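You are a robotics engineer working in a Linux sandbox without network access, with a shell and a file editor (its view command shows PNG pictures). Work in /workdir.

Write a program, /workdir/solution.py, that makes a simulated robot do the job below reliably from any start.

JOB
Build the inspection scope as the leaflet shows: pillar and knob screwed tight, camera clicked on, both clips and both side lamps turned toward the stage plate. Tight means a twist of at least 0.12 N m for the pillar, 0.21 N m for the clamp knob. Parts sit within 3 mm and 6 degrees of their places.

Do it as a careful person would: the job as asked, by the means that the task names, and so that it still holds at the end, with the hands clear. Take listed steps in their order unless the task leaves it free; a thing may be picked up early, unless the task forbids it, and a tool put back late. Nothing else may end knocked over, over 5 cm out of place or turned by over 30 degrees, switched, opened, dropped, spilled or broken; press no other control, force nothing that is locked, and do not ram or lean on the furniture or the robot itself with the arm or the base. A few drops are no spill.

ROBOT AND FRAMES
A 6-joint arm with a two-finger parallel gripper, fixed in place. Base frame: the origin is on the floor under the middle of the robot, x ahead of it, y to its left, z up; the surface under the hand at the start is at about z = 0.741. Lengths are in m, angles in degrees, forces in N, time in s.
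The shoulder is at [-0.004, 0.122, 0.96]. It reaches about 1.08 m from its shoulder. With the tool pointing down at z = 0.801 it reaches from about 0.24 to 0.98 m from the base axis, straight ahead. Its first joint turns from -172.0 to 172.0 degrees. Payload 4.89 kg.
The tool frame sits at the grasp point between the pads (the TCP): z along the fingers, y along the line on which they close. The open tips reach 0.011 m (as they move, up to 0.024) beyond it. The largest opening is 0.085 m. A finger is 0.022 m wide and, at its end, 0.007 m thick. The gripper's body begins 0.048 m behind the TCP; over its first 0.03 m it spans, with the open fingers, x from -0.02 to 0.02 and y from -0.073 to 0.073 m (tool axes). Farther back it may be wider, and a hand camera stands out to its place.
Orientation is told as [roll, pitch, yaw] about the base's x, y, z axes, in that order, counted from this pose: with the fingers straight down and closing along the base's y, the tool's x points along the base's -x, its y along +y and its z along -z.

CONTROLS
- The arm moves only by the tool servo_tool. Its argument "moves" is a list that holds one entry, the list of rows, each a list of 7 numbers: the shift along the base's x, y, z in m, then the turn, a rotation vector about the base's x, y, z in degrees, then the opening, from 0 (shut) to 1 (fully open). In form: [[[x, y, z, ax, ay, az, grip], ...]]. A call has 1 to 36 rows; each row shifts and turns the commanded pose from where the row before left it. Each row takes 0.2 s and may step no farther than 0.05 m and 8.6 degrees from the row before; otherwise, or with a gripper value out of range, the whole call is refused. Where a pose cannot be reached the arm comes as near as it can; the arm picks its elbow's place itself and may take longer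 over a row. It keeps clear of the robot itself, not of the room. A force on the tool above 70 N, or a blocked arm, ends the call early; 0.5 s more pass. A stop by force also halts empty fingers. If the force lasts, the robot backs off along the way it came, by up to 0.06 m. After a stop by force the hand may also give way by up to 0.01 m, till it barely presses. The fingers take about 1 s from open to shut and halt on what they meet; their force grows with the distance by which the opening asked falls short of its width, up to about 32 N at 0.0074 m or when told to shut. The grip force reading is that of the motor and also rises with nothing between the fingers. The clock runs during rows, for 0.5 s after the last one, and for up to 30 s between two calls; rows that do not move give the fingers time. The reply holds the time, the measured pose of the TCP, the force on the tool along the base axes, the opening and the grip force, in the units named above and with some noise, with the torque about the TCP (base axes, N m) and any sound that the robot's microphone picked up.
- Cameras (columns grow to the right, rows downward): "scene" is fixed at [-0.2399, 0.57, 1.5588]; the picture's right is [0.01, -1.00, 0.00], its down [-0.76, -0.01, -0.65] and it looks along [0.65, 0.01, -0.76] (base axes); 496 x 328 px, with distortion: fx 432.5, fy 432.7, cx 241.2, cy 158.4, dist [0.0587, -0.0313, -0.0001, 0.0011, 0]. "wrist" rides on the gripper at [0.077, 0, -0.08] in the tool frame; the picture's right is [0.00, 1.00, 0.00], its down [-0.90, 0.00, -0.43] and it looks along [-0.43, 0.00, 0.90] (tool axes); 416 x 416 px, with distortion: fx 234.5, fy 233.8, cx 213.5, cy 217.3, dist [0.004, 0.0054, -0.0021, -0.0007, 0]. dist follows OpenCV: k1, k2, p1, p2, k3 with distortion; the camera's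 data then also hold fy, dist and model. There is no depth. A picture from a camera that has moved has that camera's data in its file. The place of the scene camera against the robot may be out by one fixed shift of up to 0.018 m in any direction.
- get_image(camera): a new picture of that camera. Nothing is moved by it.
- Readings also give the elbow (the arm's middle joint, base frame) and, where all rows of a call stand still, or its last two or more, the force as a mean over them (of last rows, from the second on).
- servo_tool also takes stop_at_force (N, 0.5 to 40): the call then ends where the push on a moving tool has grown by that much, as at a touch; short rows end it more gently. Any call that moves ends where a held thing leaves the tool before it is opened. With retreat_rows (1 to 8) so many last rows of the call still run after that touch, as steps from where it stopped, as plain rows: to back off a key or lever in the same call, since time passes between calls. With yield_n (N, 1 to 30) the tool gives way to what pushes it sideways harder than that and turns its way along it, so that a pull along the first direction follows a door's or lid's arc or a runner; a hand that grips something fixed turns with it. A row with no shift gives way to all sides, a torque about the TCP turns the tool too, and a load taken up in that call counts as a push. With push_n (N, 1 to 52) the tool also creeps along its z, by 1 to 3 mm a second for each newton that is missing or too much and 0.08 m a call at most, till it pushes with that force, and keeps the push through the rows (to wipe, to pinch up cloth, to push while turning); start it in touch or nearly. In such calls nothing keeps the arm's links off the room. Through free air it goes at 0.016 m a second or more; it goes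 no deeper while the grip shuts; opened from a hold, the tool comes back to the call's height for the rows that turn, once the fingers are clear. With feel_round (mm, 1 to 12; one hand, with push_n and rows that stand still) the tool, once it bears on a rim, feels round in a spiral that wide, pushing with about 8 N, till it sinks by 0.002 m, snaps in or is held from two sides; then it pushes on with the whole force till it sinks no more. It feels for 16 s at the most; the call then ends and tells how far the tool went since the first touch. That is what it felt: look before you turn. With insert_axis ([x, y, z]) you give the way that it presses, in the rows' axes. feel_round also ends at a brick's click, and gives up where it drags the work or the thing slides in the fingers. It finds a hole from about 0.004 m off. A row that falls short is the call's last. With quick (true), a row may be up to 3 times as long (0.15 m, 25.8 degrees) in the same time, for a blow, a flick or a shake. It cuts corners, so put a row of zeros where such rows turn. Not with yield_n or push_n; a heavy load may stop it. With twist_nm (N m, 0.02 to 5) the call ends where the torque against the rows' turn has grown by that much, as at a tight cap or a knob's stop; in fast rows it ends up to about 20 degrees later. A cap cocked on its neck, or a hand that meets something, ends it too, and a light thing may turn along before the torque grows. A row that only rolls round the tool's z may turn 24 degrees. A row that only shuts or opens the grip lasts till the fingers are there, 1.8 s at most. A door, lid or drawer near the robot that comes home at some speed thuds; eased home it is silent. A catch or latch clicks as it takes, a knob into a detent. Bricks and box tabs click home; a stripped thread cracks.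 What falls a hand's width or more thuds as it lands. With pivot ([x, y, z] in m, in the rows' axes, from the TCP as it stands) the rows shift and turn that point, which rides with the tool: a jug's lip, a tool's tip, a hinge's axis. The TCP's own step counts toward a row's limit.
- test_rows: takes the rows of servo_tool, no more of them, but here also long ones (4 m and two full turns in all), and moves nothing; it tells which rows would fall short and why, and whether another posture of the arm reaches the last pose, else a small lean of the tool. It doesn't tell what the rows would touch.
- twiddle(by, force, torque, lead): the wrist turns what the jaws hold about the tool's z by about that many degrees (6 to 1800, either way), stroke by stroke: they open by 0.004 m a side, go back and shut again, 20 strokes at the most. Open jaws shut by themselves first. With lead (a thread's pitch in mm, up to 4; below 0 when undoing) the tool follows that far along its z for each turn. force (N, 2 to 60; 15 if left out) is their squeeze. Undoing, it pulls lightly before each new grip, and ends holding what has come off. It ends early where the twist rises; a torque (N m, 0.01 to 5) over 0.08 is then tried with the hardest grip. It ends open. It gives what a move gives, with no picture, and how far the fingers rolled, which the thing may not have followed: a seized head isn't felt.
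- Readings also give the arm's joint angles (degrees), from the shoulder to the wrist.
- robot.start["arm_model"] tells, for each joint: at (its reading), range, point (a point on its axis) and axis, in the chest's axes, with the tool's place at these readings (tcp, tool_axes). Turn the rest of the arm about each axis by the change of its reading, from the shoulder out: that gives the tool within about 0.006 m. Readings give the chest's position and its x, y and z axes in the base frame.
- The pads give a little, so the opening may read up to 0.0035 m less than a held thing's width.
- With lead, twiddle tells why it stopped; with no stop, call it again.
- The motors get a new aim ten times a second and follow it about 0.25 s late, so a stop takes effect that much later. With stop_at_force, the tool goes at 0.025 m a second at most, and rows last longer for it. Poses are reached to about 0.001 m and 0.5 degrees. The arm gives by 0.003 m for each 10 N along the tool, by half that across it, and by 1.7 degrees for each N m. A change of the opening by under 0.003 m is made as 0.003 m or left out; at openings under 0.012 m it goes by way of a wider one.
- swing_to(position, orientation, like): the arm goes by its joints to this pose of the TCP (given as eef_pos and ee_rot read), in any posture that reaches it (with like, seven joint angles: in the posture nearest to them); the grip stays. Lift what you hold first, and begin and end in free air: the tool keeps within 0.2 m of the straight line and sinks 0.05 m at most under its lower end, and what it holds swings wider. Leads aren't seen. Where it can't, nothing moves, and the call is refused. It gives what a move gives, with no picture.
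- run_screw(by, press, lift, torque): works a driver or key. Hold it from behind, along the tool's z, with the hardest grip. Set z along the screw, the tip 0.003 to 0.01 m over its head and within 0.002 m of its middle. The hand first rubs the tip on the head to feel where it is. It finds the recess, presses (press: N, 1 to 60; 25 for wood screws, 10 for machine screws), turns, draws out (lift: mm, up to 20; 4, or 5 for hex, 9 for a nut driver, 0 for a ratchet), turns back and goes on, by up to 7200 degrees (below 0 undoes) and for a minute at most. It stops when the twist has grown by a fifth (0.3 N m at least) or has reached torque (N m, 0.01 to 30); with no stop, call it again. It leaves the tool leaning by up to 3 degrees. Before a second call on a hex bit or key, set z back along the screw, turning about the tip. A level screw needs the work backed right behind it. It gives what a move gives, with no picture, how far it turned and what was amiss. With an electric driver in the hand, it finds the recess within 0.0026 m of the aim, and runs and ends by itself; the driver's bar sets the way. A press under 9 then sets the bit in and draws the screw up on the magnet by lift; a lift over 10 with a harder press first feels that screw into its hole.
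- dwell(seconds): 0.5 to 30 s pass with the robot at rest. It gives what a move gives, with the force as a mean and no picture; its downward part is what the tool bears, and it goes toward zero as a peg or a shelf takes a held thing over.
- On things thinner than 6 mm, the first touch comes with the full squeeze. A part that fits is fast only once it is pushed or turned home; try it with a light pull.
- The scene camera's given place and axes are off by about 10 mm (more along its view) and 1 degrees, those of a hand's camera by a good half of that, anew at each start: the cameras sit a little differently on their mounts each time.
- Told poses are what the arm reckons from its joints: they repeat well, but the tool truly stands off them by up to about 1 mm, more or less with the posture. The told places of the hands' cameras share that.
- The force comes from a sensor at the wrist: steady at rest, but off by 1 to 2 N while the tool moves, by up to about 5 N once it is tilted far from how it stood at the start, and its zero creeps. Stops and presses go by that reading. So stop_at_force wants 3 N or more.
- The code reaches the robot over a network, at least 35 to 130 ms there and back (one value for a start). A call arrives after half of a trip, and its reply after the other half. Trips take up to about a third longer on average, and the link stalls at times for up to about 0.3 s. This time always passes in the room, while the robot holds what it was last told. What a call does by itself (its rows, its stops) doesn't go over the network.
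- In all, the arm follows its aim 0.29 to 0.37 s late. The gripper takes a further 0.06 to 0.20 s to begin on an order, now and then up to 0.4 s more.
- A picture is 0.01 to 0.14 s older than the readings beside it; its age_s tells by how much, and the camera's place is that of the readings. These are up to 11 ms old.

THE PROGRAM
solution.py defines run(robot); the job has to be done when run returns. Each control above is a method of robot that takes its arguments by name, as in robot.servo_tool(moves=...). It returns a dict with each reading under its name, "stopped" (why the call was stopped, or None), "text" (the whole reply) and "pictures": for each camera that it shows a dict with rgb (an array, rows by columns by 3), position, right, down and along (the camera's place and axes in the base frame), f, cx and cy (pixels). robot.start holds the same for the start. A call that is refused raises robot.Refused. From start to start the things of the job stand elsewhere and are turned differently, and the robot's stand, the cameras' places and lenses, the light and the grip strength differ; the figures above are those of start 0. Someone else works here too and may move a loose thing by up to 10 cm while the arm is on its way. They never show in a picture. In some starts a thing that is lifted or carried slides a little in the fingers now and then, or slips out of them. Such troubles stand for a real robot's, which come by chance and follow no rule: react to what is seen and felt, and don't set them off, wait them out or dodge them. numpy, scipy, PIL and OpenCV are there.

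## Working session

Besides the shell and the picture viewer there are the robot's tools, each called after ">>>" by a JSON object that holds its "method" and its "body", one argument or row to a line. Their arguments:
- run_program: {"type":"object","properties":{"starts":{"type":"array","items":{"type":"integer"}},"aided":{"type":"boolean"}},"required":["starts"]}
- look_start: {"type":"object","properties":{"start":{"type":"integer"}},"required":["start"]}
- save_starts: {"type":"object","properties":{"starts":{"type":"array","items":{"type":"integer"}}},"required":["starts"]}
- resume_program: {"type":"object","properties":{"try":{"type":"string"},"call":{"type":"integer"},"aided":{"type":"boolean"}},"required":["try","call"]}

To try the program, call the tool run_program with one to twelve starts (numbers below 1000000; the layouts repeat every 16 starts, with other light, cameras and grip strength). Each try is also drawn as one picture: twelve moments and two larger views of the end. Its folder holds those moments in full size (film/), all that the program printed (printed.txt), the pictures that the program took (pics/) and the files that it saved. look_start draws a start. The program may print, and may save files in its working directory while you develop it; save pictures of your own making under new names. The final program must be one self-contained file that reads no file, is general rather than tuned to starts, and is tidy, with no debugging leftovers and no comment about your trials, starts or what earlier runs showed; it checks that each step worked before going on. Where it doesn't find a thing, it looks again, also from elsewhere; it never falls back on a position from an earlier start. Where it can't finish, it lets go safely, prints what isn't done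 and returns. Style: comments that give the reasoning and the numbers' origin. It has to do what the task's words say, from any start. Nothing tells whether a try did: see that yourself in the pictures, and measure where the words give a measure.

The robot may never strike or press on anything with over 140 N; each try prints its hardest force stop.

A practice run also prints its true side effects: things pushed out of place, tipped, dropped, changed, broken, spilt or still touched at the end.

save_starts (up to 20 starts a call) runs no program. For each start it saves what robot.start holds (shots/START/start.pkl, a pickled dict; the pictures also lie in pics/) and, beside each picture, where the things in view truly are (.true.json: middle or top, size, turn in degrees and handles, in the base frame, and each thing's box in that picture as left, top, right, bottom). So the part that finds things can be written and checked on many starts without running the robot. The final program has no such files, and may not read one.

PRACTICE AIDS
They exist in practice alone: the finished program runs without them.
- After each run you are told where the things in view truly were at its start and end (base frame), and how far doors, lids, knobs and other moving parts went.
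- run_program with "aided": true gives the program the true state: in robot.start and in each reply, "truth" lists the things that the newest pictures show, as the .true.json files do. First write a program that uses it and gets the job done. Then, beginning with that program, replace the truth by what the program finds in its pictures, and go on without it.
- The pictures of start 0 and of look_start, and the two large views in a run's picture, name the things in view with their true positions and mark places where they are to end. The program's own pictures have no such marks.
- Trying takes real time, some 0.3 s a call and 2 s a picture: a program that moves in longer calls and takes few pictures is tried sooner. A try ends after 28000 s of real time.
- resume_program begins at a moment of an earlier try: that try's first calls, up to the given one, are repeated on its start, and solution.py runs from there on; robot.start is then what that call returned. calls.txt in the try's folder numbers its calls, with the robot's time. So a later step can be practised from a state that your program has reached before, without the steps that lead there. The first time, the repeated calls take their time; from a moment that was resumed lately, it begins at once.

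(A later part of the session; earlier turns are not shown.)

```bash
cd /workdir && cat src/10_geometry.py src/30_models.py src/40_fit.py && cut -c1-220 runs/010_start7/log.txt | head -60
```

```text
import copy
import functools
import itertools

import cv2
import numpy as np
from scipy import ndimage
from scipy.spatial import ConvexHull, cKDTree
from scipy.spatial.transform import Rotation

MM = 0.001
X, Y, Z = np.eye(3)


# ---------------------------------------------------------------- poses (4 x 4 matrices)

def unit(v):
    v = np.asarray(v, float)
    return v / np.maximum(np.linalg.norm(v, axis=-1, keepdims=True), 1e-12)


def pose(p=(0, 0, 0), R=None):
    T = np.eye(4)
    T[:3, 3] = p
    if R is not None:
        T[:3, :3] = R
    return T


def shift(x=0.0, y=0.0, z=0.0):
    return pose((x, y, z))


def turn(axis, degrees):
    return pose(R=Rotation.from_rotvec(unit(axis) * np.radians(degrees)).as_matrix())


def moved(T, by):
    """T shifted along the base's axes."""
    return pose(T[:3, 3] + by, T[:3, :3])


def inv(T):
    return pose(-T[:3, :3].T @ T[:3, 3], T[:3, :3].T)


def apply(T, points):
    return np.asarray(points, float) @ T[:3, :3].T + T[:3, 3]


def spread_out(poses, points):
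    """The points at each of several poses."""
    return points @ poses[:, :3, :3].transpose(0, 2, 1) + poses[:, None, :3, 3]


def poses_of(positions, rotations):
    T = np.tile(np.eye(4), (len(positions), 1, 1))
    T[:, :3, 3], T[:, :3, :3] = positions, rotations
    return T


def turn_between(A, B):
    """The angle in degrees between the orientations of poses."""
    return np.degrees(np.arccos(np.clip(((A[..., :3, :3] * B[..., :3, :3]).sum((-1, -2)) - 1) / 2, -1, 1)))


def twisted(T, step):
    """T after a small step (shift, rotation vector) in its own axes."""
    return T @ pose(step[:3], Rotation.from_rotvec(step[3:]).as_matrix())


def step_between(A, B):
    """The step that takes A to B, the reverse of twisted."""
    D = inv(A) @ B
    return np.r_[D[:3, 3], Rotation.from_matrix(D[:3, :3]).as_rotvec()]


def angle_between(a, b):
    return float(np.degrees(np.arctan2(np.linalg.norm(np.cross(a, b)), np.dot(a, b))))


def tilt_of(T):
    return angle_between(T[:3, 2], Z)


def yaw_of(T):
    return float(np.degrees(np.arctan2(T[1, 0], T[0, 0])))


def wrap(degrees):
    return (degrees + 180.0) % 360.0 - 180.0


def aligned(T, axis, about=(0, 0, 0)):
    """T with its z laid along axis by the shortest turn about one of its own points."""
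    w = np.cross(T[:3, 2], axis)
    w = w if np.linalg.norm(w) > 1e-9 else T[:3, 0]
    R = turn(w, angle_between(T[:3, 2], axis))[:3, :3] @ T[:3, :3]
    return pose(apply(T, about) - R @ np.asarray(about, float), R)


# ---------------------------------------------------------------- the parts
# All measures in mm, fitted to close pictures of the parts. A part's z is its axis, from its foot.
# The base's frame lies on its top, with the label toward -y.

STAGE_AT, PILLAR_AT, ROD_AT = (0, -22, 0), (0, 58, 0), (0, 88, 0)
CLIPS_AT, LAMPS_AT = ((48, -22, 0), (-48, -22, 0)), ((68, 24, 0), (-68, 24, 0))


def arm_shape(colour, height, bore, outer):
    """The ring lamp and the lens arm: a ring 80 mm ahead of the pillar's eye, the rod's eye 30 mm behind."""
    return Shape([(colour, tube(bore, outer, 0, height, (0, -80, 0), 1)),
                  (colour, tube(10.4, 16, 0, height, chamfer=1)),
                  (colour, tube(4.4, 9, 0, height, (0, 30, 0), 1)),
                  (colour, block((-10.8, 10.8), (-77 + bore, -11.7), (0, height))),
                  (colour, block((-6, 6), (13, 24), (0, height)))], fused=True)


def lamp_shape():
    t = np.linspace(0, 1, 9)[:, None]
    knots = np.array([(0, 40), (0, 57.5), (0.8, 67.5), (13.3, 67.4)])
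    neck = (1 - t) ** 3 * knots[0] + 3 * t * (1 - t) * ((1 - t) * knots[1] + t * knots[2]) + t ** 3 * knots[3]
    return Shape([("black", lathe([(0, 0), (3.9, 0), (3.9, 13), (7.4, 13), (7.4, 37), (3, 40), (0, 40)])),
                  ("wire", hose(neck, 2.3)),
                  ("black", lathe([(0, 0), (3.5, 0), (6.9, 3.5), (6.9, 17.7), (0, 17.7)], (13.3, 0, 67.4), 126.5))])


SHAPES = {
    "base": Shape([("white", block((-84.6, 84.6), (-101.6, 101.6), (-14, 0), 13.7)),
                   ("white", tube(30.2, 33, 0, 3.2, STAGE_AT)),
                   ("wire", lathe([(0, 0), (4, 0), (4, 11), (3, 12), (0, 12)], PILLAR_AT)),
                   ("white", tube(4.3, 8, 0, 22, ROD_AT))]
                  + [("white", tube(3, 7, 0, 8, at)) for at in CLIPS_AT]
                  + [("black", tube(4.8, 9, 0, 14, at)) for at in LAMPS_AT]),
    "pillar": Shape([("steel", lathe([(0, 0), (10, 0), (10, 127), (9, 128), (3, 128), (3, 147.3),
                                      (2.3, 148), (0, 148)]))]),
    "rod": Shape([("wire", lathe([(0, 0), (4, 0), (4, 131.2), (3.2, 132), (0, 132)]))]),
    "plate": Shape([("black", lathe([(0, 0), (28.9, 0), (28.9, 8), (0, 8)]))]),
    "long sleeve": Shape([("black", tube(10.4, 15, 0, 60, chamfer=1))]),
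    "short sleeve": Shape([("black", tube(10.4, 15, 0, 30, chamfer=1))]),
    "clip": Shape([("steel", lathe([(0, 0), (2.3, 0), (2.3, 7.3), (5.5, 7.3), (5.5, 19.5), (4.8, 21.8), (0, 21.8)])),
                   ("wire", block((0, 32.1), (-4.5, 4.5), (7.4, 8.3)))]),
    "ring lamp": arm_shape("lit", 18, 22, 36),
    "lens arm": arm_shape("blue", 22, 19.4, 26),
    "washer": Shape([("steel", tube(3.8, 15, 0, 6, chamfer=1))]),
    "knob": Shape([("blue", lathe([(0, 0), (9, 0), (9, 13.5), (16, 13.5), (16, 25.4), (14.4, 27), (0, 27)]))]),
    "lamp": lamp_shape(),
    "lens": Shape([("black", lathe([(0, 0), (19, 0), (19, 48), (23, 48), (23, 72.8), (21.8, 74), (0, 74)])),
                   ("wire", tube(11.6, 17, 74, 94, chamfer=1))]),
    "adapter": Shape([("brass", lathe([(0, 0), (11, 0), (11, 16), (16, 16), (16, 36), (12, 36), (12, 40), (0, 40)]))]),
    "camera": Shape([("red", block((-23, 23), (-23, 23), (6, 46), 4)), ("black", tube(13, 17, 0, 6))]),
}

# The workplace, in the frame of the mat's top: x to the right, y to the back.
MAT_SIZE, MAT_THICKNESS, MAT_LEVEL = np.array([0.774, 0.636]), 3 * MM, 0.742
MAT = Shape([("teal", block((-387, 387), (-318, 318), (-3, 0)))], pitch=8)
TRAY = Shape([("tray", block((-121.8, 121.8), (-134.9, 134.9), (-5, 0), 6)), ("tray", tube(4.3, 7.4, 0, 22.4, (24, 100.4, 0)))]
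             + [("tray", tube(2.7, 6, 0, 9, (x, -109, 0))) for x in (-98, -24)]
             + [("tray", tube(4.2, 7.4, 0, 14, (x, -49, 0))) for x in (-98, -24)])
TRAY_SIZE = (0.2436, 0.2698)
SLABS = {"tray": Shape([("tray", block((-121.8, 121.8), (-134.9, 134.9), (-5, 0)))], pitch=50),
         "base": Shape([("white", block((-84.6, 84.6), (-101.6, 101.6), (-14, 0)))], pitch=50)}
ON_TRAY = {"pillar": (87.7, 100.4, 0), "rod": (24, 100.4, 0), "washer": (88, -109, 7)}      # the kit's own places
LEAFLET = Shape([("white", apply(turn(X, -26), block((-210.5, 210.5), (0, 2), (0, 297))))], pitch=6)
LEAFLET_ROOM = Shape([("white", block((-214, 214), (y, 200), (0, min(2.05 * (y + 5), 270)))) for y in range(0, 130, 5)], pitch=40)
SURROUNDINGS = Shape([("wall", block((492, 700), (-700, 700), (0, 1500))),
                      ("other kit", block((-700, -470), (-700, 700), (0, 40)))], pitch=200)


# ---------------------------------------------------------------- pictures, and fitting shapes to them

class View:
    """A picture with its camera. told is the camera's pose as the robot gives it, mount the
    correction to that, and blind the pixels that the fingers cover."""

    def __init__(self, picture, mount=None, blind=None):
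        axes = np.array([picture["right"], picture["down"], picture["along"]], float).T
        self.told = pose(picture["position"], Rotation.from_matrix(axes).as_matrix())
        self.T = self.told if mount is None else self.told @ mount
        self.rgb = np.asarray(picture["rgb"], np.uint8)
        self.focal = np.array([picture["f"], picture.get("fy", picture["f"])], float)
        self.centre = np.array([picture["cx"], picture["cy"]], float) - 0.5      # counted from pixel middles
        self.dist = np.array(picture.get("dist", np.zeros(5)), float)
        self.smooth = cv2.GaussianBlur(self.rgb.astype(np.float32), (0, 0), 0.6)
        self.blind = np.zeros(self.rgb.shape[:2], bool) if blind is None else blind

    @property
    def eye(self):
        return self.T[:3, 3]

    def ridges(self):
        """For eight directions, how clearly an edge runs across that direction near each pixel."""
        level = self.smooth.mean(2, keepdims=True) + 25
        gx, gy = (cv2.Sobel(self.smooth, -1, k, 1 - k) / 8 / level for k in (1, 0))
        power = np.array([((gx * np.cos(a) + gy * np.sin(a)) ** 2).sum(2) for a in np.arange(8) * np.pi / 8])
        maps = power / (power + 3 * np.roll(power, 4, 0) + 0.05 ** 2) * ~self.blind
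        return np.array([cv2.GaussianBlur(m, (0, 0), 1.1) for m in maps.astype(np.float32)])

    def pixels(self, c):
        """Pixels of points given in the camera's frame."""
        depth = np.maximum(c[..., 2], 1e-3)
        x, y = np.clip(c[..., 0] / depth, -1.8, 1.8), np.clip(c[..., 1] / depth, -1.8, 1.8)
        k1, k2, p1, p2, k3 = self.dist
        r = np.minimum(x * x + y * y, 2.2)
        g = 1 + r * (k1 + r * (k2 + r * k3))
        return np.stack([x * g + 2 * p1 * x * y + p2 * (r + 2 * x * x),
                         y * g + 2 * p2 * x * y + p1 * (r + 2 * y * y)], -1) * self.focal + self.centre

    def project(self, points):
        return self.pixels(apply(inv(self.T), points))

    def rays(self, uv):
        K = np.array([[self.focal[0], 0, self.centre[0]], [0, self.focal[1], self.centre[1]], [0, 0, 1]])
        xy = cv2.undistortPoints(np.asarray(uv, float).reshape(-1, 1, 2), K, self.dist).reshape(-1, 2)
        return np.c_[xy, np.ones(len(xy))] @ self.T[:3, :3].T

    def on_level(self, uv, z):
        rays = self.rays(uv)
        return self.eye + rays * ((z - self.eye[2]) / np.minimum(rays[:, 2], -1e-3))[:, None]

    def shows(self, uv, border=3):
        h, w = self.blind.shape
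        u, v = np.round(uv[..., 0]).astype(int), np.round(uv[..., 1]).astype(int)
        inside = (u >= border) & (u < w - border) & (v >= border) & (v < h - border)
        return inside & ~self.blind[np.clip(v, 0, h - 1), np.clip(u, 0, w - 1)]


def sample(image, uv):
    """The image's values at an array of pixel places."""
    flat = uv.reshape(-1, 2).astype(np.float32)
    padded = np.r_[flat, np.zeros((-len(flat) % 512 + 512, 2), np.float32)].reshape(-1, 512, 2)
    values = cv2.remap(image, padded, None, cv2.INTER_LINEAR, borderMode=cv2.BORDER_REPLICATE)
    return values.reshape((-1,) + image.shape[2:])[:len(flat)].reshape(uv.shape[:-1] + image.shape[2:])


class Body:
    """A shape at a pose."""

    def __init__(self, shape, T, name=""):
        self.shape, self.T, self.name = shape, T, name
        self.likeness, self.doubted = 0.0, False

    @property
    def middle(self):
        return apply(self.T, self.shape.middle)

    def hides(self, eye, points):
        back = inv(self.T)
        return self.shape.hides(apply(back, eye), apply(back, points))


class Edges:
    """The edge points of a body that a view shows: index into the shape, pixel, normal in the
    picture (outward on the outline), and whether the point is on an outline."""

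    def __init__(self, index, uv, normal, outline):
        self.index, self.uv, self.normal, self.outline = index, uv, normal, outline


def visible_edges(view, body, others=(), spacing=2.5):
    s, C = body.shape, inv(view.T) @ body.T
    eye = inv(C)[:3, 3]
    sight = eye - s.points
    front1, front2 = (sight * s.n1).sum(1) > 0, (sight * s.n2).sum(1) > 0
    i = np.nonzero((front1 != front2) | (s.sharp & front1 & front2))[0]
    c = apply(C, s.points[i])
    uv = view.pixels(c)
    along = view.pixels(c + s.tangents[i] @ C[:3, :3].T * 0.1 * MM) - uv
    size = np.linalg.norm(along, axis=1) * s.lengths[i] / (0.1 * MM)
    keep = (s.lottery[i] < size / spacing) & view.shows(uv) & (c[:, 2] > 0.02)
    keep[keep] = ~s.hides(eye, s.points[i[keep]])
    for other in others:
        keep[keep] = ~other.hides(view.eye, apply(body.T, s.points[i[keep]]))
    i, c, uv, along = i[keep], c[keep], uv[keep], unit(along[keep])
    normal = np.c_[along[:, 1], -along[:, 0]]
    outward = view.pixels(c + (s.n1[i] + s.n2[i]) @ C[:3, :3].T * 0.1 * MM) - uv
    normal *= np.where((normal * outward).sum(1) < 0, -1.0, 1.0)[:, None]
    return Edges(i, uv, normal, (front1 != front2)[i])


def steps_across(view, e, reach):
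    """Looks along each edge point's normal. Gives the offsets (pixels) and contrasts of the
    three strongest steps of colour within reach."""
    t = np.arange(-reach - 1.0, reach + 1.01, 0.5)
    line = e.uv[:, None] + e.normal[:, None] * t[None, :, None]
    side = e.normal[:, None, ::-1] * (0.8, -0.8)
    profile = (sample(view.smooth, line + side) + sample(view.smooth, line - side)) / 2
    slope = np.linalg.norm(profile[:, 2:] - profile[:, :-2], axis=2)
    level = profile[:, 1:-1].mean(2)
    left, mid, right = slope[:, :-2], slope[:, 1:-1], slope[:, 2:]
    contrast = mid / (level[:, 1:-1] + 25.0) * ((mid > left) & (mid >= right)) * view.shows(line[:, 2:-2], 1)
    offset = t[2:-2] + 0.25 * np.clip((left - right) / np.minimum(left - 2 * mid + right, -1e-6), -1, 1)
    best = np.argsort(-contrast, axis=1)[:, :3]
    return np.take_along_axis(offset, best, 1), np.take_along_axis(contrast, best, 1)


class Match:
    """A body's edges in one view, with the steps of colour near them."""

    def __init__(self, view, body, others, reach):
        self.view, self.body = view, body
        self.e = visible_edges(view, body, others)
        self.points = body.shape.points[self.e.index]
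        self.offsets, contrast = steps_across(view, self.e, reach)
        self.trust = contrast ** 2 / (contrast ** 2 + 0.07 ** 2)      # grain alone gives about 0.02

    def equations(self, scale):
        """Residuals (pixels) to the likeliest step, their weights, and their derivatives by a
        small step of the body and of the camera, each in its own axes."""
        C = inv(self.view.T) @ self.body.T
        c = apply(C, self.points)
        shifted = ((self.view.pixels(c) - self.e.uv) * self.e.normal).sum(1)
        residuals = self.offsets - shifted[:, None]
        weights = self.trust / (1 + (residuals / scale) ** 2) ** 2
        k = np.arange(len(c)), weights.argmax(1)
        g = self.e.normal * self.view.focal / c[:, 2:]
        g = np.c_[g, -(g * c[:, :2]).sum(1) / c[:, 2]]
        gb = g @ C[:3, :3]
        return residuals[k], weights[k], np.c_[gb, np.cross(self.points, gb)], -np.c_[g, np.cross(c, g)]


# Neighbouring edge points share their errors, so each counts as if it were good to a pixel only.
def spread(mm, degrees):
    """The weight matrix of a belief about a pose: its spreads along and about the body's axes."""
    return np.diag(1 / np.r_[np.ones(3) * mm * MM, np.radians(np.ones(3) * degrees)] ** 2)


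def carried(S):
    """The matrix that turns a small step of a body into that of a frame S riding on it."""
    back = S[:3, :3].T
    return np.block([[back, back @ np.cross(S[:3, 3], np.eye(3))], [np.zeros((3, 3)), back]])


def spread_about(frame, body, mm, degrees):
    """The same for spreads along and about the axes of another frame."""
    A = carried(inv(body.T) @ frame)
    return A.T @ spread(mm, degrees) @ A


def fit(body, views, others=(), weight=None, belief=None, reaches=(6, 3, 2), riders=()):
    """Moves the body, and the riders with it, until their edges lie on the pictures' edges, held
    toward the believed pose by weight. Gives the share of the edge points that found their edge."""
    belief = body.T if belief is None else belief
    weight = spread(10, 20) if weight is None else weight
    group = [body, *riders]
    seats = [inv(body.T) @ b.T for b in group]
    for reach in reaches:
        matches = [(Match(view, b, [*others, *(o for o in group if o is not b)], reach), carried(S))
                   for view in views for b, S in zip(group, seats)]
        for scale in np.geomspace(reach, reach / 2.5, 4):
            H, g = weight.copy(), -weight @ step_between(belief, body.T)
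            for m, A in matches:
                r, w, J, _ = m.equations(scale)
                H += ((J @ A).T * w) @ J @ A
                g += ((J @ A).T * w) @ r
            T = twisted(body.T, np.linalg.solve(H, g))
            for b, S in zip(group, seats):
                b.T = T @ S
    found = np.concatenate([np.zeros(0)] + [m.equations(1.2)[1] for m, _ in matches])
    return float(found.sum() / max(len(found), 12))


def scan(shape, poses, shifts, views, keep):
    """Tries a shape at each pose with each shift, and gives the few whose edges meet the most edges."""
    ranked = []
    for T in poses:
        score, count = np.zeros(len(shifts)), 10
        for view in views:
            e = visible_edges(view, Body(shape, T), spacing=4)
            uv = view.project(apply(T, shape.points[e.index]) + shifts[:, None])
            u, v = np.moveaxis(np.clip(uv.round().astype(int), 0, np.array(view.blind.shape[::-1]) - 1), -1, 0)
            direction = np.round(np.arctan2(e.normal[:, 1], e.normal[:, 0]) * 8 / np.pi).astype(int) % 8
            score += (view.ridges[direction, v, u] * view.shows(uv)).sum(1)
            count += len(e.index)
        ranked.append((-score.max() / count, len(ranked), moved(T, shifts[score.argmax()])))
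    return [T for _, _, T in sorted(ranked)[:keep]]


def lattice(a, b, reach, pitch):
    """Shifts on a square grid along two axes."""
    steps = np.arange(-reach, reach + pitch / 2, pitch)
    return (steps[:, None, None] * a + steps[:, None] * b).reshape(-1, 3)
30 survey [-2.57 -2.67 -1.4  -0.15 -0.4  -0.07] [] [('pillar', 0.53), ('rod', 0.6), ('washer', 0.66), ('camera', 0.75), ('lens arm', 0.73), ('knob', 0.6), ('adapter', 0.6), ('ring lamp', 0.67), ('lens', 0.68), ('plate', 
30 ===== 0 pillar t=72
36 examine pillar True 0.51 [-0.01 -0.19  0.14  0.    0.01  2.27] tilt 0 [320. -24.  80.]
36 plan pillar 0.1 lean 0/0 True [  0.     0.   106.28]
37 grip/take  [ 752.4 -390.2  921.6] F [-0.7 -0.3 -0.6] M [ 20. -90.   0.] w30.0 
40 take/fetch  [ 796.9 -321.7  924.2] F [ 0.  -0.1  0.4] M [20. 30. 30.] w30.0 
41 take/fetch  [ 795.8 -322.5  883.4] F [-0.1  0.   0.7] M [-60. -50.   0.] w30.0 
42 take/fetch  [ 796.  -322.4  879.6] F [-0.6 -0.2  0.7] M [   0. -110.    0.] w30.0 
43 grip/take  [ 796.  -322.3  879.5] F [-0.6 -0.3  0.7] M [ 40. -70.  10.] w19.6 
44 lift/fetch  [ 795.9 -322.3  894.4] F [ 0.  -0.  -2.9] M [  0.  30. -10.] w19.6 
45 sight pillar 0.22 [ 15.98   0.05 -11.69  -0.2  -18.98  -0.04]
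47 sight pillar 0.30 [-9.96 -0.17 13.28  0.73 19.69  0.13]
47 aims base [-0.09  0.23 -0.09  0.02 -0.02 -0.01] aim [0. 0. 0.] part [-48.06 -11.69  46.75  -4.43  19.06  -0.  ]
48 line_up/screw  [804.9  14.8 936.3] F [-0.2 -0.  -3.3] M [ 0.  0. 30.] w19.6 
49 line_up/screw  [806.   15.9 904.2] F [-0.1  0.3 -2.4] M [-80.   0. -10.] w19.6 
50 sight pillar 0.22 [ 0.08 -0.09  0.05  0.07 -0.18  0.06]
50 aims base [ 0.01 -0.14 -0.   -0.03 -0.05 -0.  ] aim [0. 0. 0.] part [ 0.31  0.56 14.92  0.17 -0.09 -0.05]
51 line_up/screw  [806.   15.9 905.4] F [-0.2  0.1 -2.9] M [-30.  20.  10.] w19.6 
52 sight pillar 0.18 [-0.63 -0.18  1.13  0.19 -0.55  0.01]
52 aims base [ 0.06  0.07  0.05 -0.    0.01  0.01] aim [0. 0. 0.] part [ 0.87  0.86 15.42  0.48 -0.58 -1.58]
53 line_up/screw  [806.4  15.7 908.1] F [-0.4  0.2 -3.1] M [-50. -30. -10.] w19.6 
54 Traceback (most recent call last):
  File "solution.py", line 2149, in run
    try: b.do(step)
         ~~~~^^^^^^
  File "solution.py", line 2061, in do
    (self.screw if step.screw else self.insert)(step, goal)
    ~~~~~~~~~~~~~~~~~~~~~~~~~~~~~~~~~~~~~~~~~~~^^^^^^^^^^^^
  File "solution.py", line 2006, in screw
    aim = self.line_up(step, goal)[0]
          ~~~~~~~~~~~~^^^^^^^^^^^^
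  File "solution.py", line 1957, in line_up
    aims = self.aims(step, view)
  File "solution.py", line 2106, in inner
    pre=getattr(fn,'pre',lambda *a,**k:None)(*a,**k);r=old(*a,**k);fn(r,pre,*a,**k);return r
                                                       ~~~^^^^^^^^
  File "solution.py", line 1931, in aims
    self.hand.sight(view)
    ~~~~~~~~~~~~~~~^^^^^^
  File "solution.py", line 2106, in inner
    pre=getattr(fn,'pre',lambda *a,**k:None)(*a,**k);r=old(*a,**k);fn(r,pre,*a,**k);return r
                                                       ~~~^^^^^^^^
  File "solution.py", line 1866, in sight
    score, T = attempt(T, 3, 5)
               ~~~~~~~^^^^^^^^^
  File "solution.py", line 1857, in attempt
    fit(body, [view], others, weight, reaches=(5, 3, 2, 2))
    ~~~^^^^^^^^^^^^^^^^^^^^^^^^^^^^^^^^^^^^^^^^^^^^^^^^^^^^
  File "solution.py", line 481, in fit
    H, g = weight.copy(), -weight @ step_between(belief, body.T)
                                    ~~~~~~~~~~~~^^^^^^^^^^^^^^^^
  File "solution.py", line 75, in step_between
    return np.r_[D[:3, 3], Rotation.from_matrix(D[:3, :3]).as_rotvec()]
                           ~~~~~~~~~~~~~~~~~~~~^^^^^^^^^^^
  File "scipy/spatial/transform/_rotation.pyx", line 1143, in scipy.spatial.transform._rotation.Rotation.from_matrix
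ValueError: Non-positive determinant (left-handed or null coordinate frame) in rotation matrix 0: [[1.43e+21 7.83e+21 8.73e+21]
 [7.29e+21 4.00e+22 4.46e+22]
 [8.11e+21 4.45e+22 4.96e+22]].
```

```bash
cd /workdir && cat src/65_bench.py src/70_grasp.py
```

```text
# ---------------------------------------------------------------- what lies where

# The loose parts, the most telling first: what is found no longer passes for something else.
KIT = ("base", "pillar", "rod", "washer", "camera", "lens arm", "knob", "adapter", "ring lamp", "lens",
       "long sleeve", "plate", "short sleeve", "lamp", "lamp", "clip", "clip")
ROUND = {"pillar", "rod", "plate", "long sleeve", "short sleeve", "washer", "knob", "lens", "adapter"}
REVERSIBLE = {"rod", "plate", "long sleeve", "short sleeve", "washer"}      # alike either way up

# The sides that a part may have down: as it is laid out, and besides that after a fall.
LAID_OUT = {"clip": [(0.25, 0, -1), Y, -Y], "lamp": [Y, -Y], "adapter": [-Z, X], "rod": [X]}
FALLEN = {"pillar": [X], "long sleeve": [X], "short sleeve": [X], "lens": [X, Z], "knob": [Z, X], "adapter": [Z],
          "camera": [X, Z], "clip": [(0.45, 0, 1)], "ring lamp": [Z], "lens arm": [Z]}

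SURE, LIKELY, GONE = 0.5, 0.36, 0.17      # likenesses: a part scores 0.4 to 0.8, other things under 0.35


@functools.lru_cache(maxsize=None)
def rests_of(name, fallen):
    """A part's resting poses, each with the yaws that look different."""
    shape, rests = SHAPES[name], []
    for down in LAID_OUT.get(name, [-Z]) + FALLEN.get(name, []) * fallen:
        rest = shape.resting(down)
        round_trip = 360 if abs(rest[2, 2]) < 0.999 else 1 if name in ROUND else 90 if name == "camera" else 360
        rests.append((rest, range(0, round_trip, 10 if shape.radius > 0.06 else 15)))
    return rests


def layer(mat, height):
    """Stands for things not yet found: it covers the bench up to a height."""
    return Body(Shape([("unknown", block((-600, 600), (-400, 400), (-3, height / MM)))], pitch=300), mat)


class Bench:
    """Keeps track of the things on the bench."""
    OVERVIEW = ((0.40, -0.28), (0.17, -0.28), (-0.08, -0.28), (-0.32, -0.28), (-0.34, 0.04),
                (-0.12, -0.08), (0.12, -0.06), (0.33, 0.14), (0.38, -0.08))      # on the mat, round the leaflet

    def __init__(self, arm):
        self.arm = arm
        self.mat = self.leaflet = self.tint = None
        self.tray = self.base = self.held = None
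        self.loose, self.built = [], []
        self.missing = [(name, None) for name in KIT]      # each with its last known place
        self._terrain = None, None

    # ------------------------------------------------------------ the map

    def bodies(self):
        return [b for b in (self.tray, self.base, *self.built, *self.loose) if b]

    def around(self, body):
        """What may hide a body."""
        return neighbours(body, self.bodies() + [b for b in (self.held,) if b])

    def terrain(self, without=None):
        bodies = [Body(MAT, self.mat), Body(SURROUNDINGS, self.mat), Body(LEAFLET_ROOM, self.leaflet @ shift(y=-0.004))]
        bodies += [b for b in self.bodies() if b is not without]
        unknown = max((SHAPES[name].corners[:, 2].max() + 0.01 for name, _ in self.missing), default=0)
        key = unknown, np.array([b.T for b in bodies]).tobytes()
        if key != self._terrain[0]:
            self._terrain = key, Terrain(self.mat, bodies + [layer(self.mat, unknown)] * bool(unknown))
        return self._terrain[1]

    def ground(self):
        """The terrain of what a part may lie on."""
        return Terrain(self.mat, [Body(MAT, self.mat)] + [Body(SLABS[b.name], b.T) for b in (self.tray, self.base) if b])

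    def ahead(self, point):
        """The tool pointing down at a point, with the roll joint in the middle of its range."""
        x, y, _ = point - self.arm.kinematics.foot
        return turn(Z, np.degrees(np.arctan2(y, x)) - 10) @ DOWN

    # ------------------------------------------------------------ looking

    def look(self, target, distance, **how):
        view = self.arm.look(target, distance, self.terrain(), **how)
        return self.checked(view) if self.tint is not None else view

    def looks(self, targets, distance, **how):
        """Views of those of the targets that the arm can look at."""
        views = []
        for target in targets:
            try:
                views.append(self.look(target, distance, **{"like": self.ahead(target), **how}))
            except NoWay:
                continue
        return views

    def checked(self, view):
        """Paints a new view, and doubts whatever it ought to show and doesn't."""
        paint(view, self.tint)
        if self.held:
            self.held.T = view.tool @ self.arm.in_hand
        for body in [b for b in (self.base, *self.loose) if b]:
            points, others = apply(body.T, body.shape.sparse[::4]), self.around(body)
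            shown = view.shows(view.project(points)) & (apply(inv(view.T), points)[:, 2] > 0.03)
            for other in others:
                shown[shown] = ~other.hides(view.eye, points[shown])
            if shown.mean() > 0.6 and np.linalg.norm(view.eye - body.middle) < min(0.6, 16 * body.shape.radius):
                probe = Body(body.shape, body.T)
                fit(probe, [view], others, spread_about(pose(body.middle), body, 2, 3), reaches=(4, 2))
                body.doubted |= likeness(probe, [view], others) < GONE
        return view

    def overview(self):
        targets = [apply(self.mat, (x, y, 0)) for x, y in self.OVERVIEW]
        return self.looks(targets, 0.33, like=self.mat @ turn(Z, 90) @ DOWN, where=(0, -0.25), size=0.2)

    # ------------------------------------------------------------ the first survey

    def survey(self, scene):
        """Finds the mat in the fixed camera's view, then everything on it with the hand camera."""
        paint(scene, mat_tint([scene]))
        mat, _ = find_rectangle([scene], "teal", ["wood"], MAT_SIZE, shift(z=MAT_LEVEL), 1.4, 0.005, np.arange(180))
        self.mat = mat @ turn(Z, 180 * (mat[:3, 1] @ (mat[:3, 3] - self.arm.kinematics.foot) < 0))
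        self.find_leaflet([scene], self.mat @ shift(-0.02, 0.15), 0.06)
        self.leaflet = self.leaflet @ shift(y=-0.03)              # for now, on the safe side
        views = self.overview()
        pads = view_of_pads(views)
        self.remount(rough_mount(pads), views)
        self.tint = mat_tint(views)
        for view in views:
            paint(view, self.tint)
        self.find_mat(views)
        self.find_leaflet(views, self.leaflet @ shift(y=0.03), 0.03)
        self.find_tray(views)
        self.take_stock(views, SURE, fallen=False)
        if self.base is None:
            self.recover("base")
        more = []
        for spin, lean, way in ((0, 30, -90), (-70, 35, 180), (-120, 0, 0), (0, 25, 90), (70, 35, 0), (120, 0, 0)):
            ahead = self.ahead(self.base.middle)
            like = turn(turn(Z, way)[:3, :3] @ -ahead[:3, 0], lean) @ turn(Z, spin) @ ahead
            more += self.looks([self.base.T[:3, 3]], 0.24, like=like, where=(0, -0.25), size=0.15)
        self.remount(fine_mount(self.arm.mount, pads, views + more, self.base, self.around(self.base)), views + more)
        self.base.T = aligned(self.base.T, Z)
        self.mat[2, 3] = self.leaflet[2, 3] = (self.base.T[2, 3] - 0.014 + MAT_LEVEL) / 2
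        self.find_mat(views)
        self.find_tray(views + more)
        for body in self.loose:
            self.settle(body, showing(body, views + more), 0.006)
        self.take_stock(views + more, SURE, fallen=False, examine=True)

    def remount(self, mount, views):
        self.arm.mount = mount
        for view in views:
            view.T = view.told @ mount
            view.blind = blind_spots(view, view.tool, view.opening)

    def find_mat(self, views):
        self.mat, _ = find_rectangle(views, "teal", ["wood"], MAT_SIZE, self.mat, 0.48, 0.002, np.arange(-3, 3.1, 0.25))

    def find_leaflet(self, views, about, reach):
        tries = [Body(LEAFLET, about @ shift(x, y)) for x in (-reach, 0, reach) for y in (-0.7 * reach, 0, 0.7 * reach)]
        weight = spread((reach / MM, reach / MM, 1), (0.5, 0.5, 10))
        self.leaflet = max(tries, key=lambda b: fit(b, views, weight=weight, reaches=(14, 8, 4, 2))).T

    def find_tray(self, views):
        T, share = find_rectangle(views, "tray", ["wood", "teal"], TRAY_SIZE, self.mat @ shift(z=0.005), 0.5, 0.003,
                                  np.arange(-90, 90, 1.5))
        if share > 0.5:
            tries = [Body(TRAY, T @ turn(Z, yaw), "tray") for yaw in (0, 180)]
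            for body in tries:
                fit(body, showing(body, views, 6), self.loose, spread((5, 5, 0.5), (0.1, 0.1, 2)), reaches=(5, 3, 2))
            self.tray = max(tries, key=lambda b: likeness(b, showing(b, views, 6), self.loose))

    # ------------------------------------------------------------ finding parts

    def finder(self, views):
        finder = Finder(views, self.mat)
        finder.explain(Body(LEAFLET_ROOM, self.leaflet))
        for body in self.bodies():
            finder.explain(body, slab=body is self.tray or body is self.base and bool(self.built or self.loose[12:]))
        return finder

    def take_stock(self, views, sure, fallen, examine=False, names=KIT):
        """Searches views for the missing parts. Unless they are sure, finds count only after a close look."""
        finder, ground = self.finder(views), self.ground()
        for entry in [entry for entry in self.missing if entry[0] in names]:
            name, shape = entry[0], SHAPES[entry[0]]
            found = finder.find(name, shape, rests_of(name, fallen), ground, 10 if name == "clip" else 4)
            if name in ON_TRAY and self.tray:
                home = Body(shape, self.tray.T @ pose(np.array(ON_TRAY[name]) * MM), name)
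                if self.settle(home, showing(home, views), 0.003) > 0.28:
                    home.likeness += 0.25                       # its holder speaks for it
                    found = sorted([home] + found, key=lambda b: -b.likeness)
            tried = []
            for body in found:
                if body.likeness < GONE + 0.05 or len(tried) == 4 * examine + 1:
                    break
                if all(np.linalg.norm(body.middle - place) > 0.02 for place in tried):
                    tried.append(body.middle)
                    if body.likeness > sure or examine and self.examine(body, fallen):
                        self.missing = [e for e in self.missing if e is not entry]
                        self.add(body)
                        finder.explain(body)
                        break

    def add(self, body):
        if body.name == "base":
            self.base = body
            for part in self.built:
                part.T = body.T @ part.seat
        else:
            self.loose.append(body)

    def lose(self, body):
        """Strikes a part from the map; it has to be searched for."""
        self.loose = [b for b in self.loose if b is not body]
        self.base = None if body is self.base else self.base
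        self.missing.append((body.name, body.middle))

    def recover(self, name):
        """Searches for a missing part: round its last place, all over, and then closely, strip by strip."""
        count = sum(n == name for n, _ in self.missing)
        near = next(place for n, place in self.missing if n == name)
        sweeps = [self.overview]
        if near is not None:
            middle = np.r_[near[:2], self.mat[2, 3]]
            ring = [middle + self.mat[:3, :3] @ (x, y, 0) for x, y in ((0, 0), (0.09, 0.05), (0, -0.1), (-0.09, 0.05))]
            sweeps.insert(0, lambda: self.looks(ring, 0.25, size=0.06))
        for y in (-0.27, -0.11, 0.05, 0.21):
            strip = [apply(self.mat, (x * np.sign(np.sin(20 * y)), y, 0)) for x in np.linspace(-0.42, 0.42, 6)]
            sweeps.append(lambda strip=strip: self.looks([p for p in strip if self.terrain().above(p) > -0.17], 0.2, size=0.05))
        for sweep in sweeps:
            views = sweep()
            if views:
                self.take_stock(views, 1, fallen=True, examine=True, names=[name])
            if sum(n == name for n, _ in self.missing) < count:
                return
        raise Hopeless(f"the {name} is nowhere to be seen")

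    def update(self):
        """Looks into every doubt, and finds whatever is missing."""
        for _ in range(40):
            doubted = next((b for b in (self.base, *self.loose) if b and b.doubted), None)
            if self.missing:
                self.recover(min(self.missing, key=lambda entry: KIT.index(entry[0]))[0])
            elif doubted is None:
                return
            elif not self.examine(doubted):
                self.lose(doubted)

    def settle(self, body, views, doubt):
        """Fits a body that rests on the bench to views; one that stands nearly straight stands quite straight."""
        if not views:
            return 0.0
        riders = self.built if body.name == "base" else []
        for part in riders:
            part.T = body.T @ part.seat
        others = [b for b in self.around(body) if b not in riders]
        weight = spread_about(pose(body.middle), body, (4, 4, 1.2), (5, 5, 10))
        fit(body, views, others, weight, reaches=reaches_for(body, views, doubt), riders=riders)
        if tilt_of(body.T) < 3 and body.name != "rod":
            straight = aligned(body.T, Z, body.shape.middle)
            weight = spread_about(pose(body.middle), body, (4, 4, 1.2), (0.05, 0.05, 10))
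            fit(body, views, others, weight, straight, (2, 2), riders)
        body.likeness = likeness(body, views, others + riders)
        return body.likeness

    def examine(self, body, fallen=True):
        """Looks closely at a body from two sides and fits it. Tells whether it is really there."""
        distance, size = 0.125 + body.shape.radius, body.shape.radius + 0.01 + 0.12 * (body.name == "base")
        try:
            views = [self.look(body.middle, distance, like=self.ahead(body.middle), where=(-0.3, -0.25), size=size)]
            views.append(self.look(body.middle, distance, where=(0.3, -0.25), apart=views, size=size))
        except NoWay:
            body.doubted = False
            return body.likeness > LIKELY
        if self.settle(body, views, 0.006) < SURE + 0.05 and body.name != "base":
            ground, place = self.ground(), pose(body.middle)
            poses = [ground.carrying(body.shape, place @ turn(Z, yaw) @ rest) for rest, yaws in rests_of(body.name, fallen)
                     for yaw in np.arange(0, yaws.stop, 8)]
            best = body.likeness, body.T
            for T in scan(body.shape, poses, lattice(X, Y, 0.016, 0.0016), views, 6):
                body.T = T
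                best = max(best, (self.settle(body, views, 0.003) - 0.02, body.T), key=lambda pair: pair[0])
            body.likeness, body.T = best
        body.doubted, body.views = False, views
        return body.likeness > LIKELY


# ---------------------------------------------------------------- choosing a grasp

class Hold:
    """A line in a part, along the z of a frame, on which the pads may close; measures in mm.
    flats: the only turns of the hand about it that meet flat sides squarely."""

    def __init__(self, low, high, width, frame=np.eye(4), flats=None, price=0.0):
        self.low, self.high, self.width, self.frame, self.flats, self.price = low, high, width, frame, flats, price


HOLDS = {
    "pillar": [Hold(45, 126, 20)], "rod": [Hold(50, 131, 8)], "plate": [Hold(0, 8, 57.8)], "washer": [Hold(0, 6, 30)],
    "long sleeve": [Hold(0, 60, 30)], "short sleeve": [Hold(0, 30, 30)], "knob": [Hold(13.5, 25.4, 32)],
    "lens": [Hold(48, 72.8, 46), Hold(74, 94, 34, price=0.5), Hold(0, 48, 38, price=1)],
    "camera": [Hold(6, 46, 46, flats=(0, 90, 180, 270))],
    "ring lamp": [Hold(0, 18, 21.6, shift(y=-0.03), (90, 270)), Hold(0, 18, 72, shift(y=-0.08), price=3)],
    "lens arm": [Hold(0, 22, 21.6, shift(y=-0.035), (90, 270)), Hold(0, 22, 52, shift(y=-0.08), price=3)],
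    # The second holds of these serve to fetch a part that lies crosswise at the end of the reach.
    "clip": [Hold(8.5, 19.5, 11), Hold(16, 32, 0.9, shift(z=0.00785) @ turn(Y, 90), (90, 270), 6)],
    "lamp": [Hold(13, 37, 14.8), Hold(3.5, 17.7, 13.8, shift(0.0133, 0, 0.0674) @ turn(Y, 126.5), price=6)],
    "adapter": [Hold(16, 36, 32), Hold(-8, 8, 40, shift(z=0.02) @ turn(Y, 90), (90, 270), 4)],
}
GAP = 10 * MM                     # the fingers open this much wider than the part

# Clearances to the side and below (mm) with the price of making do with them: for the fingers, and the rest.
FINGER_ROOM = ((3, 2.0, 0.0), (1, 1.5, 0.5), (1, 0.8, 1.5), (0, 0.6, 3.0))
HAND_ROOM = ((15, 10, 0.0), (7, 5, 0.7), (3, 3, 2.0))


class Grasp:
    """T: the tool's pose in the part's frame. contact: a frame at the middle of the touching line,
    with y along the closing line. back: how far the tool draws back to be clear of the part.
    start, goal: the part's poses where it is taken and where it is set down."""

    def __init__(self, T, contact, width, back, start, goal, cost):
        self.T, self.contact, self.width, self.back = T, contact, width, back
        self.start, self.goal, self.cost = start, goal, cost


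def way_out(shape, T, width):
    return max(0.02, tip_reach(width) + 0.008 - apply(inv(T), shape.corners)[:, 2].min())


@functools.lru_cache(maxsize=None)
def placings(hold, lean):
    """Ways to lay the pads on a part with the tool leaning (toward the camera's far side): the tool's
    poses in the frame of the held line, the heights of contact, and prices, the best first."""
    low, high, width = hold.low, hold.high, hold.width
    R = (turn(Y, lean) @ DOWN)[:3, :3]
    fine = 1.0 if width < 12 else 2.0
    asides = np.arange(-12, 13, fine) if lean else np.zeros(1)
    heights = np.arange(low - 10, high + 8, max(0.5 * fine if lean else 0.5, (high - low) / 25))
    tips = np.array([(u, 0, z) for u in asides for z in heights])
    line = np.linspace(low, high, 200)
    on_pad = (line[None, :, None] * Z - tips[:, None]) @ R
    touch = (np.abs(on_pad[..., 0]) < 10) & (on_pad[..., 2] < -0.5) & (on_pad[..., 2] > -35)
    length = touch.mean(1) * (high - low)
    good = length > min(4.5, 0.3 * (high - low))
    tips, touch, on_pad, length = tips[good], touch[good], on_pad[good], length[good]
    height = (touch * line).sum(1) / touch.sum(1)
    middle = (on_pad * touch[..., None]).sum(1) / touch.sum(1)[:, None]
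    # A long touching line near the pad's middle holds best; a deep grasp only hides the part.
    price = (3 * np.maximum(1 - length / min(18, high - low), 0) + np.abs(middle[:, 0]) / 12
             + np.maximum(-middle[:, 2] - 11, 0) / 15)
    order = np.argsort(price)
    return poses_of(tips[order] * MM - R[:, 2] * tip_reach(width * MM), R), height[order] * MM, price[order]


def misses_part(shape, T, width):
    """Whether the hand touches the part with its pads only, both when shut and on its way in."""
    points = apply(inv(T), shape.sparse)
    points[:, 1] = np.abs(points[:, 1])
    swept = np.concatenate([points[::2] + Z * d for d in (0.004, 0.01, 0.018, 0.03, 0.045)])
    return all(box.distance(cloud).min() > (0.6 if k < 2 else 2.5) * MM
               for cloud, opening in ((points, width + 2 * MM), (swept, width + GAP))
               for k, box in enumerate(hand_boxes(round(opening * 1e4))))


def crowding(T, terrain, width):
    """The price of the tightness round the hand at each pose, open and shut; infinite where it doesn't fit."""
    total = np.zeros(len(T))
    for kind, rooms in enumerate((FINGER_ROOM, HAND_ROOM)):
        points = np.concatenate([hand_points(round(w / MM))[kind][::1 + kind] for w in (width, width + GAP)])
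        price, left = np.full(len(T), np.inf), np.isfinite(total)
        for margin, height, cost in reversed(rooms):
            left[left] = terrain.clears(T[left], points[::9], margin, height)
            left[left] = terrain.clears(T[left], points, margin, height)
            price[left] = cost
        total += price
    return total


def can_leave(kinematics, terrain, T, width, back):
    """Whether the open hand can come and go along its own axis."""
    path = np.array([T @ shift(z=-d) for d in np.linspace(0, back, 7)[1:]])
    fingers, rest = hand_points(round((width + GAP) / MM))
    return (terrain.clears(path, fingers, 1, 0.5).all() and terrain.clears(path, rest, 3, 3).all()
            and np.isfinite(kinematics.strain(path, terrain)).all())


def awkwardness(kinematics, terrain, T, rise):
    """The price of tool poses for the arm, there and so much higher, and of their lean and slant."""
    flat = T.reshape(-1, 4, 4)
    higher = flat.copy()
    higher[:, 2, 3] += rise
    lean, slant = np.degrees(np.arccos(np.clip(-flat[:, 2, 2], -1, 1))), np.degrees(np.arcsin(np.abs(flat[:, 2, 1]).clip(0, 1)))
    price = np.where((lean < 66) & (slant < 17), lean / 30 + np.maximum(lean - 48, 0) / 8 + slant / 8, np.inf)
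    for poses in (flat, higher):
        some = np.isfinite(price)
        price[some] += kinematics.strain(poses[some], terrain) / 2 if some.any() else 0
    return price.reshape(T.shape[:-2])


def choose_grasp(kinematics, terrain, name, starts, goals, rise, straight=False, via=()):
    """The best grasp that serves both to take a part at one of the starts and to set it down at one
    of the goals, all (pose, price); None if there is none. rise: from how high it has to come down.
    straight: along its axis only. via: poses that it must pass too. The terrain leaves the part out."""
    shape = SHAPES[name]
    ways = []
    for hold in HOLDS[name]:
        up = (starts[0][0] @ hold.frame)[2, :3]
        level = np.degrees(np.arctan2(up[1], up[0])) if abs(up[2]) < 0.999 else 0      # closes level
        turns = np.arange(0, 360, 15) if abs(up[2]) > 0.5 else np.add.outer((0, 180), (0, -7, 7, -14, 14)).ravel()
        ways += [(hold, a, lean) for a in hold.flats or level + turns for lean in range(-180, 180, 5)]
    frames = np.array([hold.frame @ turn(Z, a) for hold, a, _ in ways])
    rough = frames @ np.array([shift(z=max(hold.high - 12, (hold.low + hold.high) / 2) * MM) @ turn(Y, lean) @ DOWN
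                               @ shift(z=-0.016) for hold, _, lean in ways])
    ends = [np.array([T for T, _ in end]) for end in (starts, goals)]
    usable = np.all([(end[0] @ rough)[:, 2, 2] < -0.35 for end in ends], axis=0)
    ways, frames, rough = [way for way, u in zip(ways, usable) if u], frames[usable], rough[usable]
    if not ways:
        return None
    tools = [end[None] @ rough[:, None] for end in ends]
    prices = [awkwardness(kinematics, terrain, T, height) + np.array([price for _, price in end])
              for T, height, end in zip(tools, (0.03, rise), (starts, goals))]
    sight = tools[1][..., 2, :3] @ unit(LENS[:3, 3] - 0.03 * Z)        # how steeply the camera sees the part
    prices[1] += 1.5 * np.maximum(0.6 - sight, 0)
    if straight:                                                       # screwing is easiest along the axis
        prices[1] += np.where(tools[1][..., 2, 2] < -0.999, 0, 4)
        prices[1] += np.abs(kinematics.solve(tools[1].reshape(-1, 4, 4))[2].reshape(sight.shape)) / 100
    bounds, best = prices[0].min(1) + prices[1].min(1) + [hold.price for hold, _, _ in ways], None
    for k in np.argsort(bounds)[:np.isfinite(bounds).sum()]:
        limit = best.cost - 0.1 if best else np.inf
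        if bounds[k] > limit - 0.2:
            break
        poses, heights, price = placings(ways[k][0], ways[k][2])
        poses, width = frames[k] @ poses, ways[k][0].width * MM
        lever = (apply(frames[k], heights[:, None] * Z) - shape.mass_centre) @ ends[0][0][:2, :3].T
        price = price + bounds[k] + np.maximum(np.linalg.norm(lever, axis=1) - 0.025, 0) / 0.02      # its weight turns it
        chosen = np.zeros((2, len(poses)), int)
        for side, end in enumerate(ends):
            extra, least = prices[side][k] - prices[side][k].min(), np.full(len(poses), np.inf)
            for e in np.argsort(extra)[:min(14, np.isfinite(extra).sum())]:
                open_ = np.nonzero((price + extra[e] < limit) & (extra[e] < least - 0.05))[0]
                total = extra[e] + crowding(end[e] @ poses[open_], terrain, width)
                if np.isfinite(total).any():
                    T = poses[open_[total.argmin()]]
                    if can_leave(kinematics, terrain, end[e] @ T, width, way_out(shape, T, width)):
                        better = total < least[open_]
                        least[open_[better]], chosen[side, open_[better]] = total[better], e
            price = price + least
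        for T in via:
            some = price < limit
            price[some] += crowding(T @ poses[some], terrain, width) / len(via)
        for i in np.argsort(price)[:(price < limit).sum()]:
            start, goal = ends[0][chosen[0, i]], ends[1][chosen[1, i]]
            back = way_out(shape, poses[i], width)
            if misses_part(shape, poses[i], width) and all(can_leave(kinematics, terrain, T @ poses[i], width, back)
                                                           for T in (start, goal)):
                best = Grasp(poses[i], frames[k] @ shift(z=heights[i]), width, back, start, goal, price[i])
                break
    return best


def free_spots(terrain, mat, foot, count=4):
    """Places on the bare mat, far from everything and within easy reach."""
    bare = (np.abs(terrain.maps[0][::5, ::5]) < 0.5 * MM).astype(np.uint8)
    room = cv2.distanceTransform(bare, cv2.DIST_L2, 5) * 5 * MM
    rows, columns = np.indices(bare.shape)
    places = apply(mat, np.dstack([columns * 5 * MM + terrain.LOW[0], rows * 5 * MM + terrain.LOW[1], 0 * rows]))
    merit = np.minimum(room, 0.1) - 0.15 * np.abs(np.linalg.norm((places - foot)[..., :2], axis=2) - 0.65) - (room < 0.02)
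    spots = []
    for _ in range(count):
        spots.append(places.reshape(-1, 3)[merit.argmax()])
        merit[np.linalg.norm(places - spots[-1], axis=2) < 0.07] -= 1
    return spots


def stations(terrain, spots, name, rest):
    """Poses, with prices, in which a part can be put down on the way, resting like this."""
    shape, found = SHAPES[name], []
    for spot in spots:
        for yaw in [0] if name in ROUND and abs(rest[2, 2]) > 0.999 else range(0, 360, 20):
            T = pose(spot) @ turn(Z, yaw) @ rest
            under = apply(T, shape.sparse) * (1, 1, 0) + Z * spot[2]
            if terrain.above(under, 7).min() > -0.5 * MM:
                found.append((T, 0.0 if terrain.above(under, 25).min() > -0.5 * MM else 0.7))
    return found


def plan_move(kinematics, terrain, mat, body, goals, rise, straight):
    """The grasp for a part's next move: to one of the goals, or, where that is impossible or much
    harder, to a free spot from which it goes better. Gives the grasp, or None, and which of the two it is."""
    name, here = body.name, [(body.T, 0.0)]
    best = choose_grasp(kinematics, terrain, name, here, goals, rise, straight)
    final, price = True, best.cost if best else np.inf
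    if price < (4 if straight else 5.5):
        return best, final
    spots = free_spots(terrain, mat, kinematics.foot)
    rests = [body.shape.resting(-body.T[2, :3])]
    if name not in ("clip", "lamp", "rod") and tilt_of(body.T) > 20:
        rests.append(np.eye(4))
    for rest in rests:
        options = stations(terrain, spots, name, rest)
        for _ in range(4):
            second = options and choose_grasp(kinematics, terrain, name, options, goals, rise, straight)
            if not second or second.cost + 1.5 > price:
                break
            first = choose_grasp(kinematics, terrain, name, here, [(second.start, 0.0)] + [
                (second.start @ turn(Z, a), 0.0) for a in range(15, 360, 15) if name in ROUND], 0.03)
            if first and max(first.cost, second.cost) + 1.5 < price:
                best, final, price = first, False, max(first.cost, second.cost) + 1.5
                break
            options = [(T, p) for T, p in options if turn_between(T, second.start) > 25
                       or np.linalg.norm((T - second.start)[:3, 3]) > 0.06]
    if best is None and tilt_of(body.T) > 135 and name in ROUND:      # upside down: onto its side first
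        options = stations(terrain, spots, name, body.shape.resting(X))
        best, final = options and choose_grasp(kinematics, terrain, name, here, options, 0.03), False
    return best, final
```

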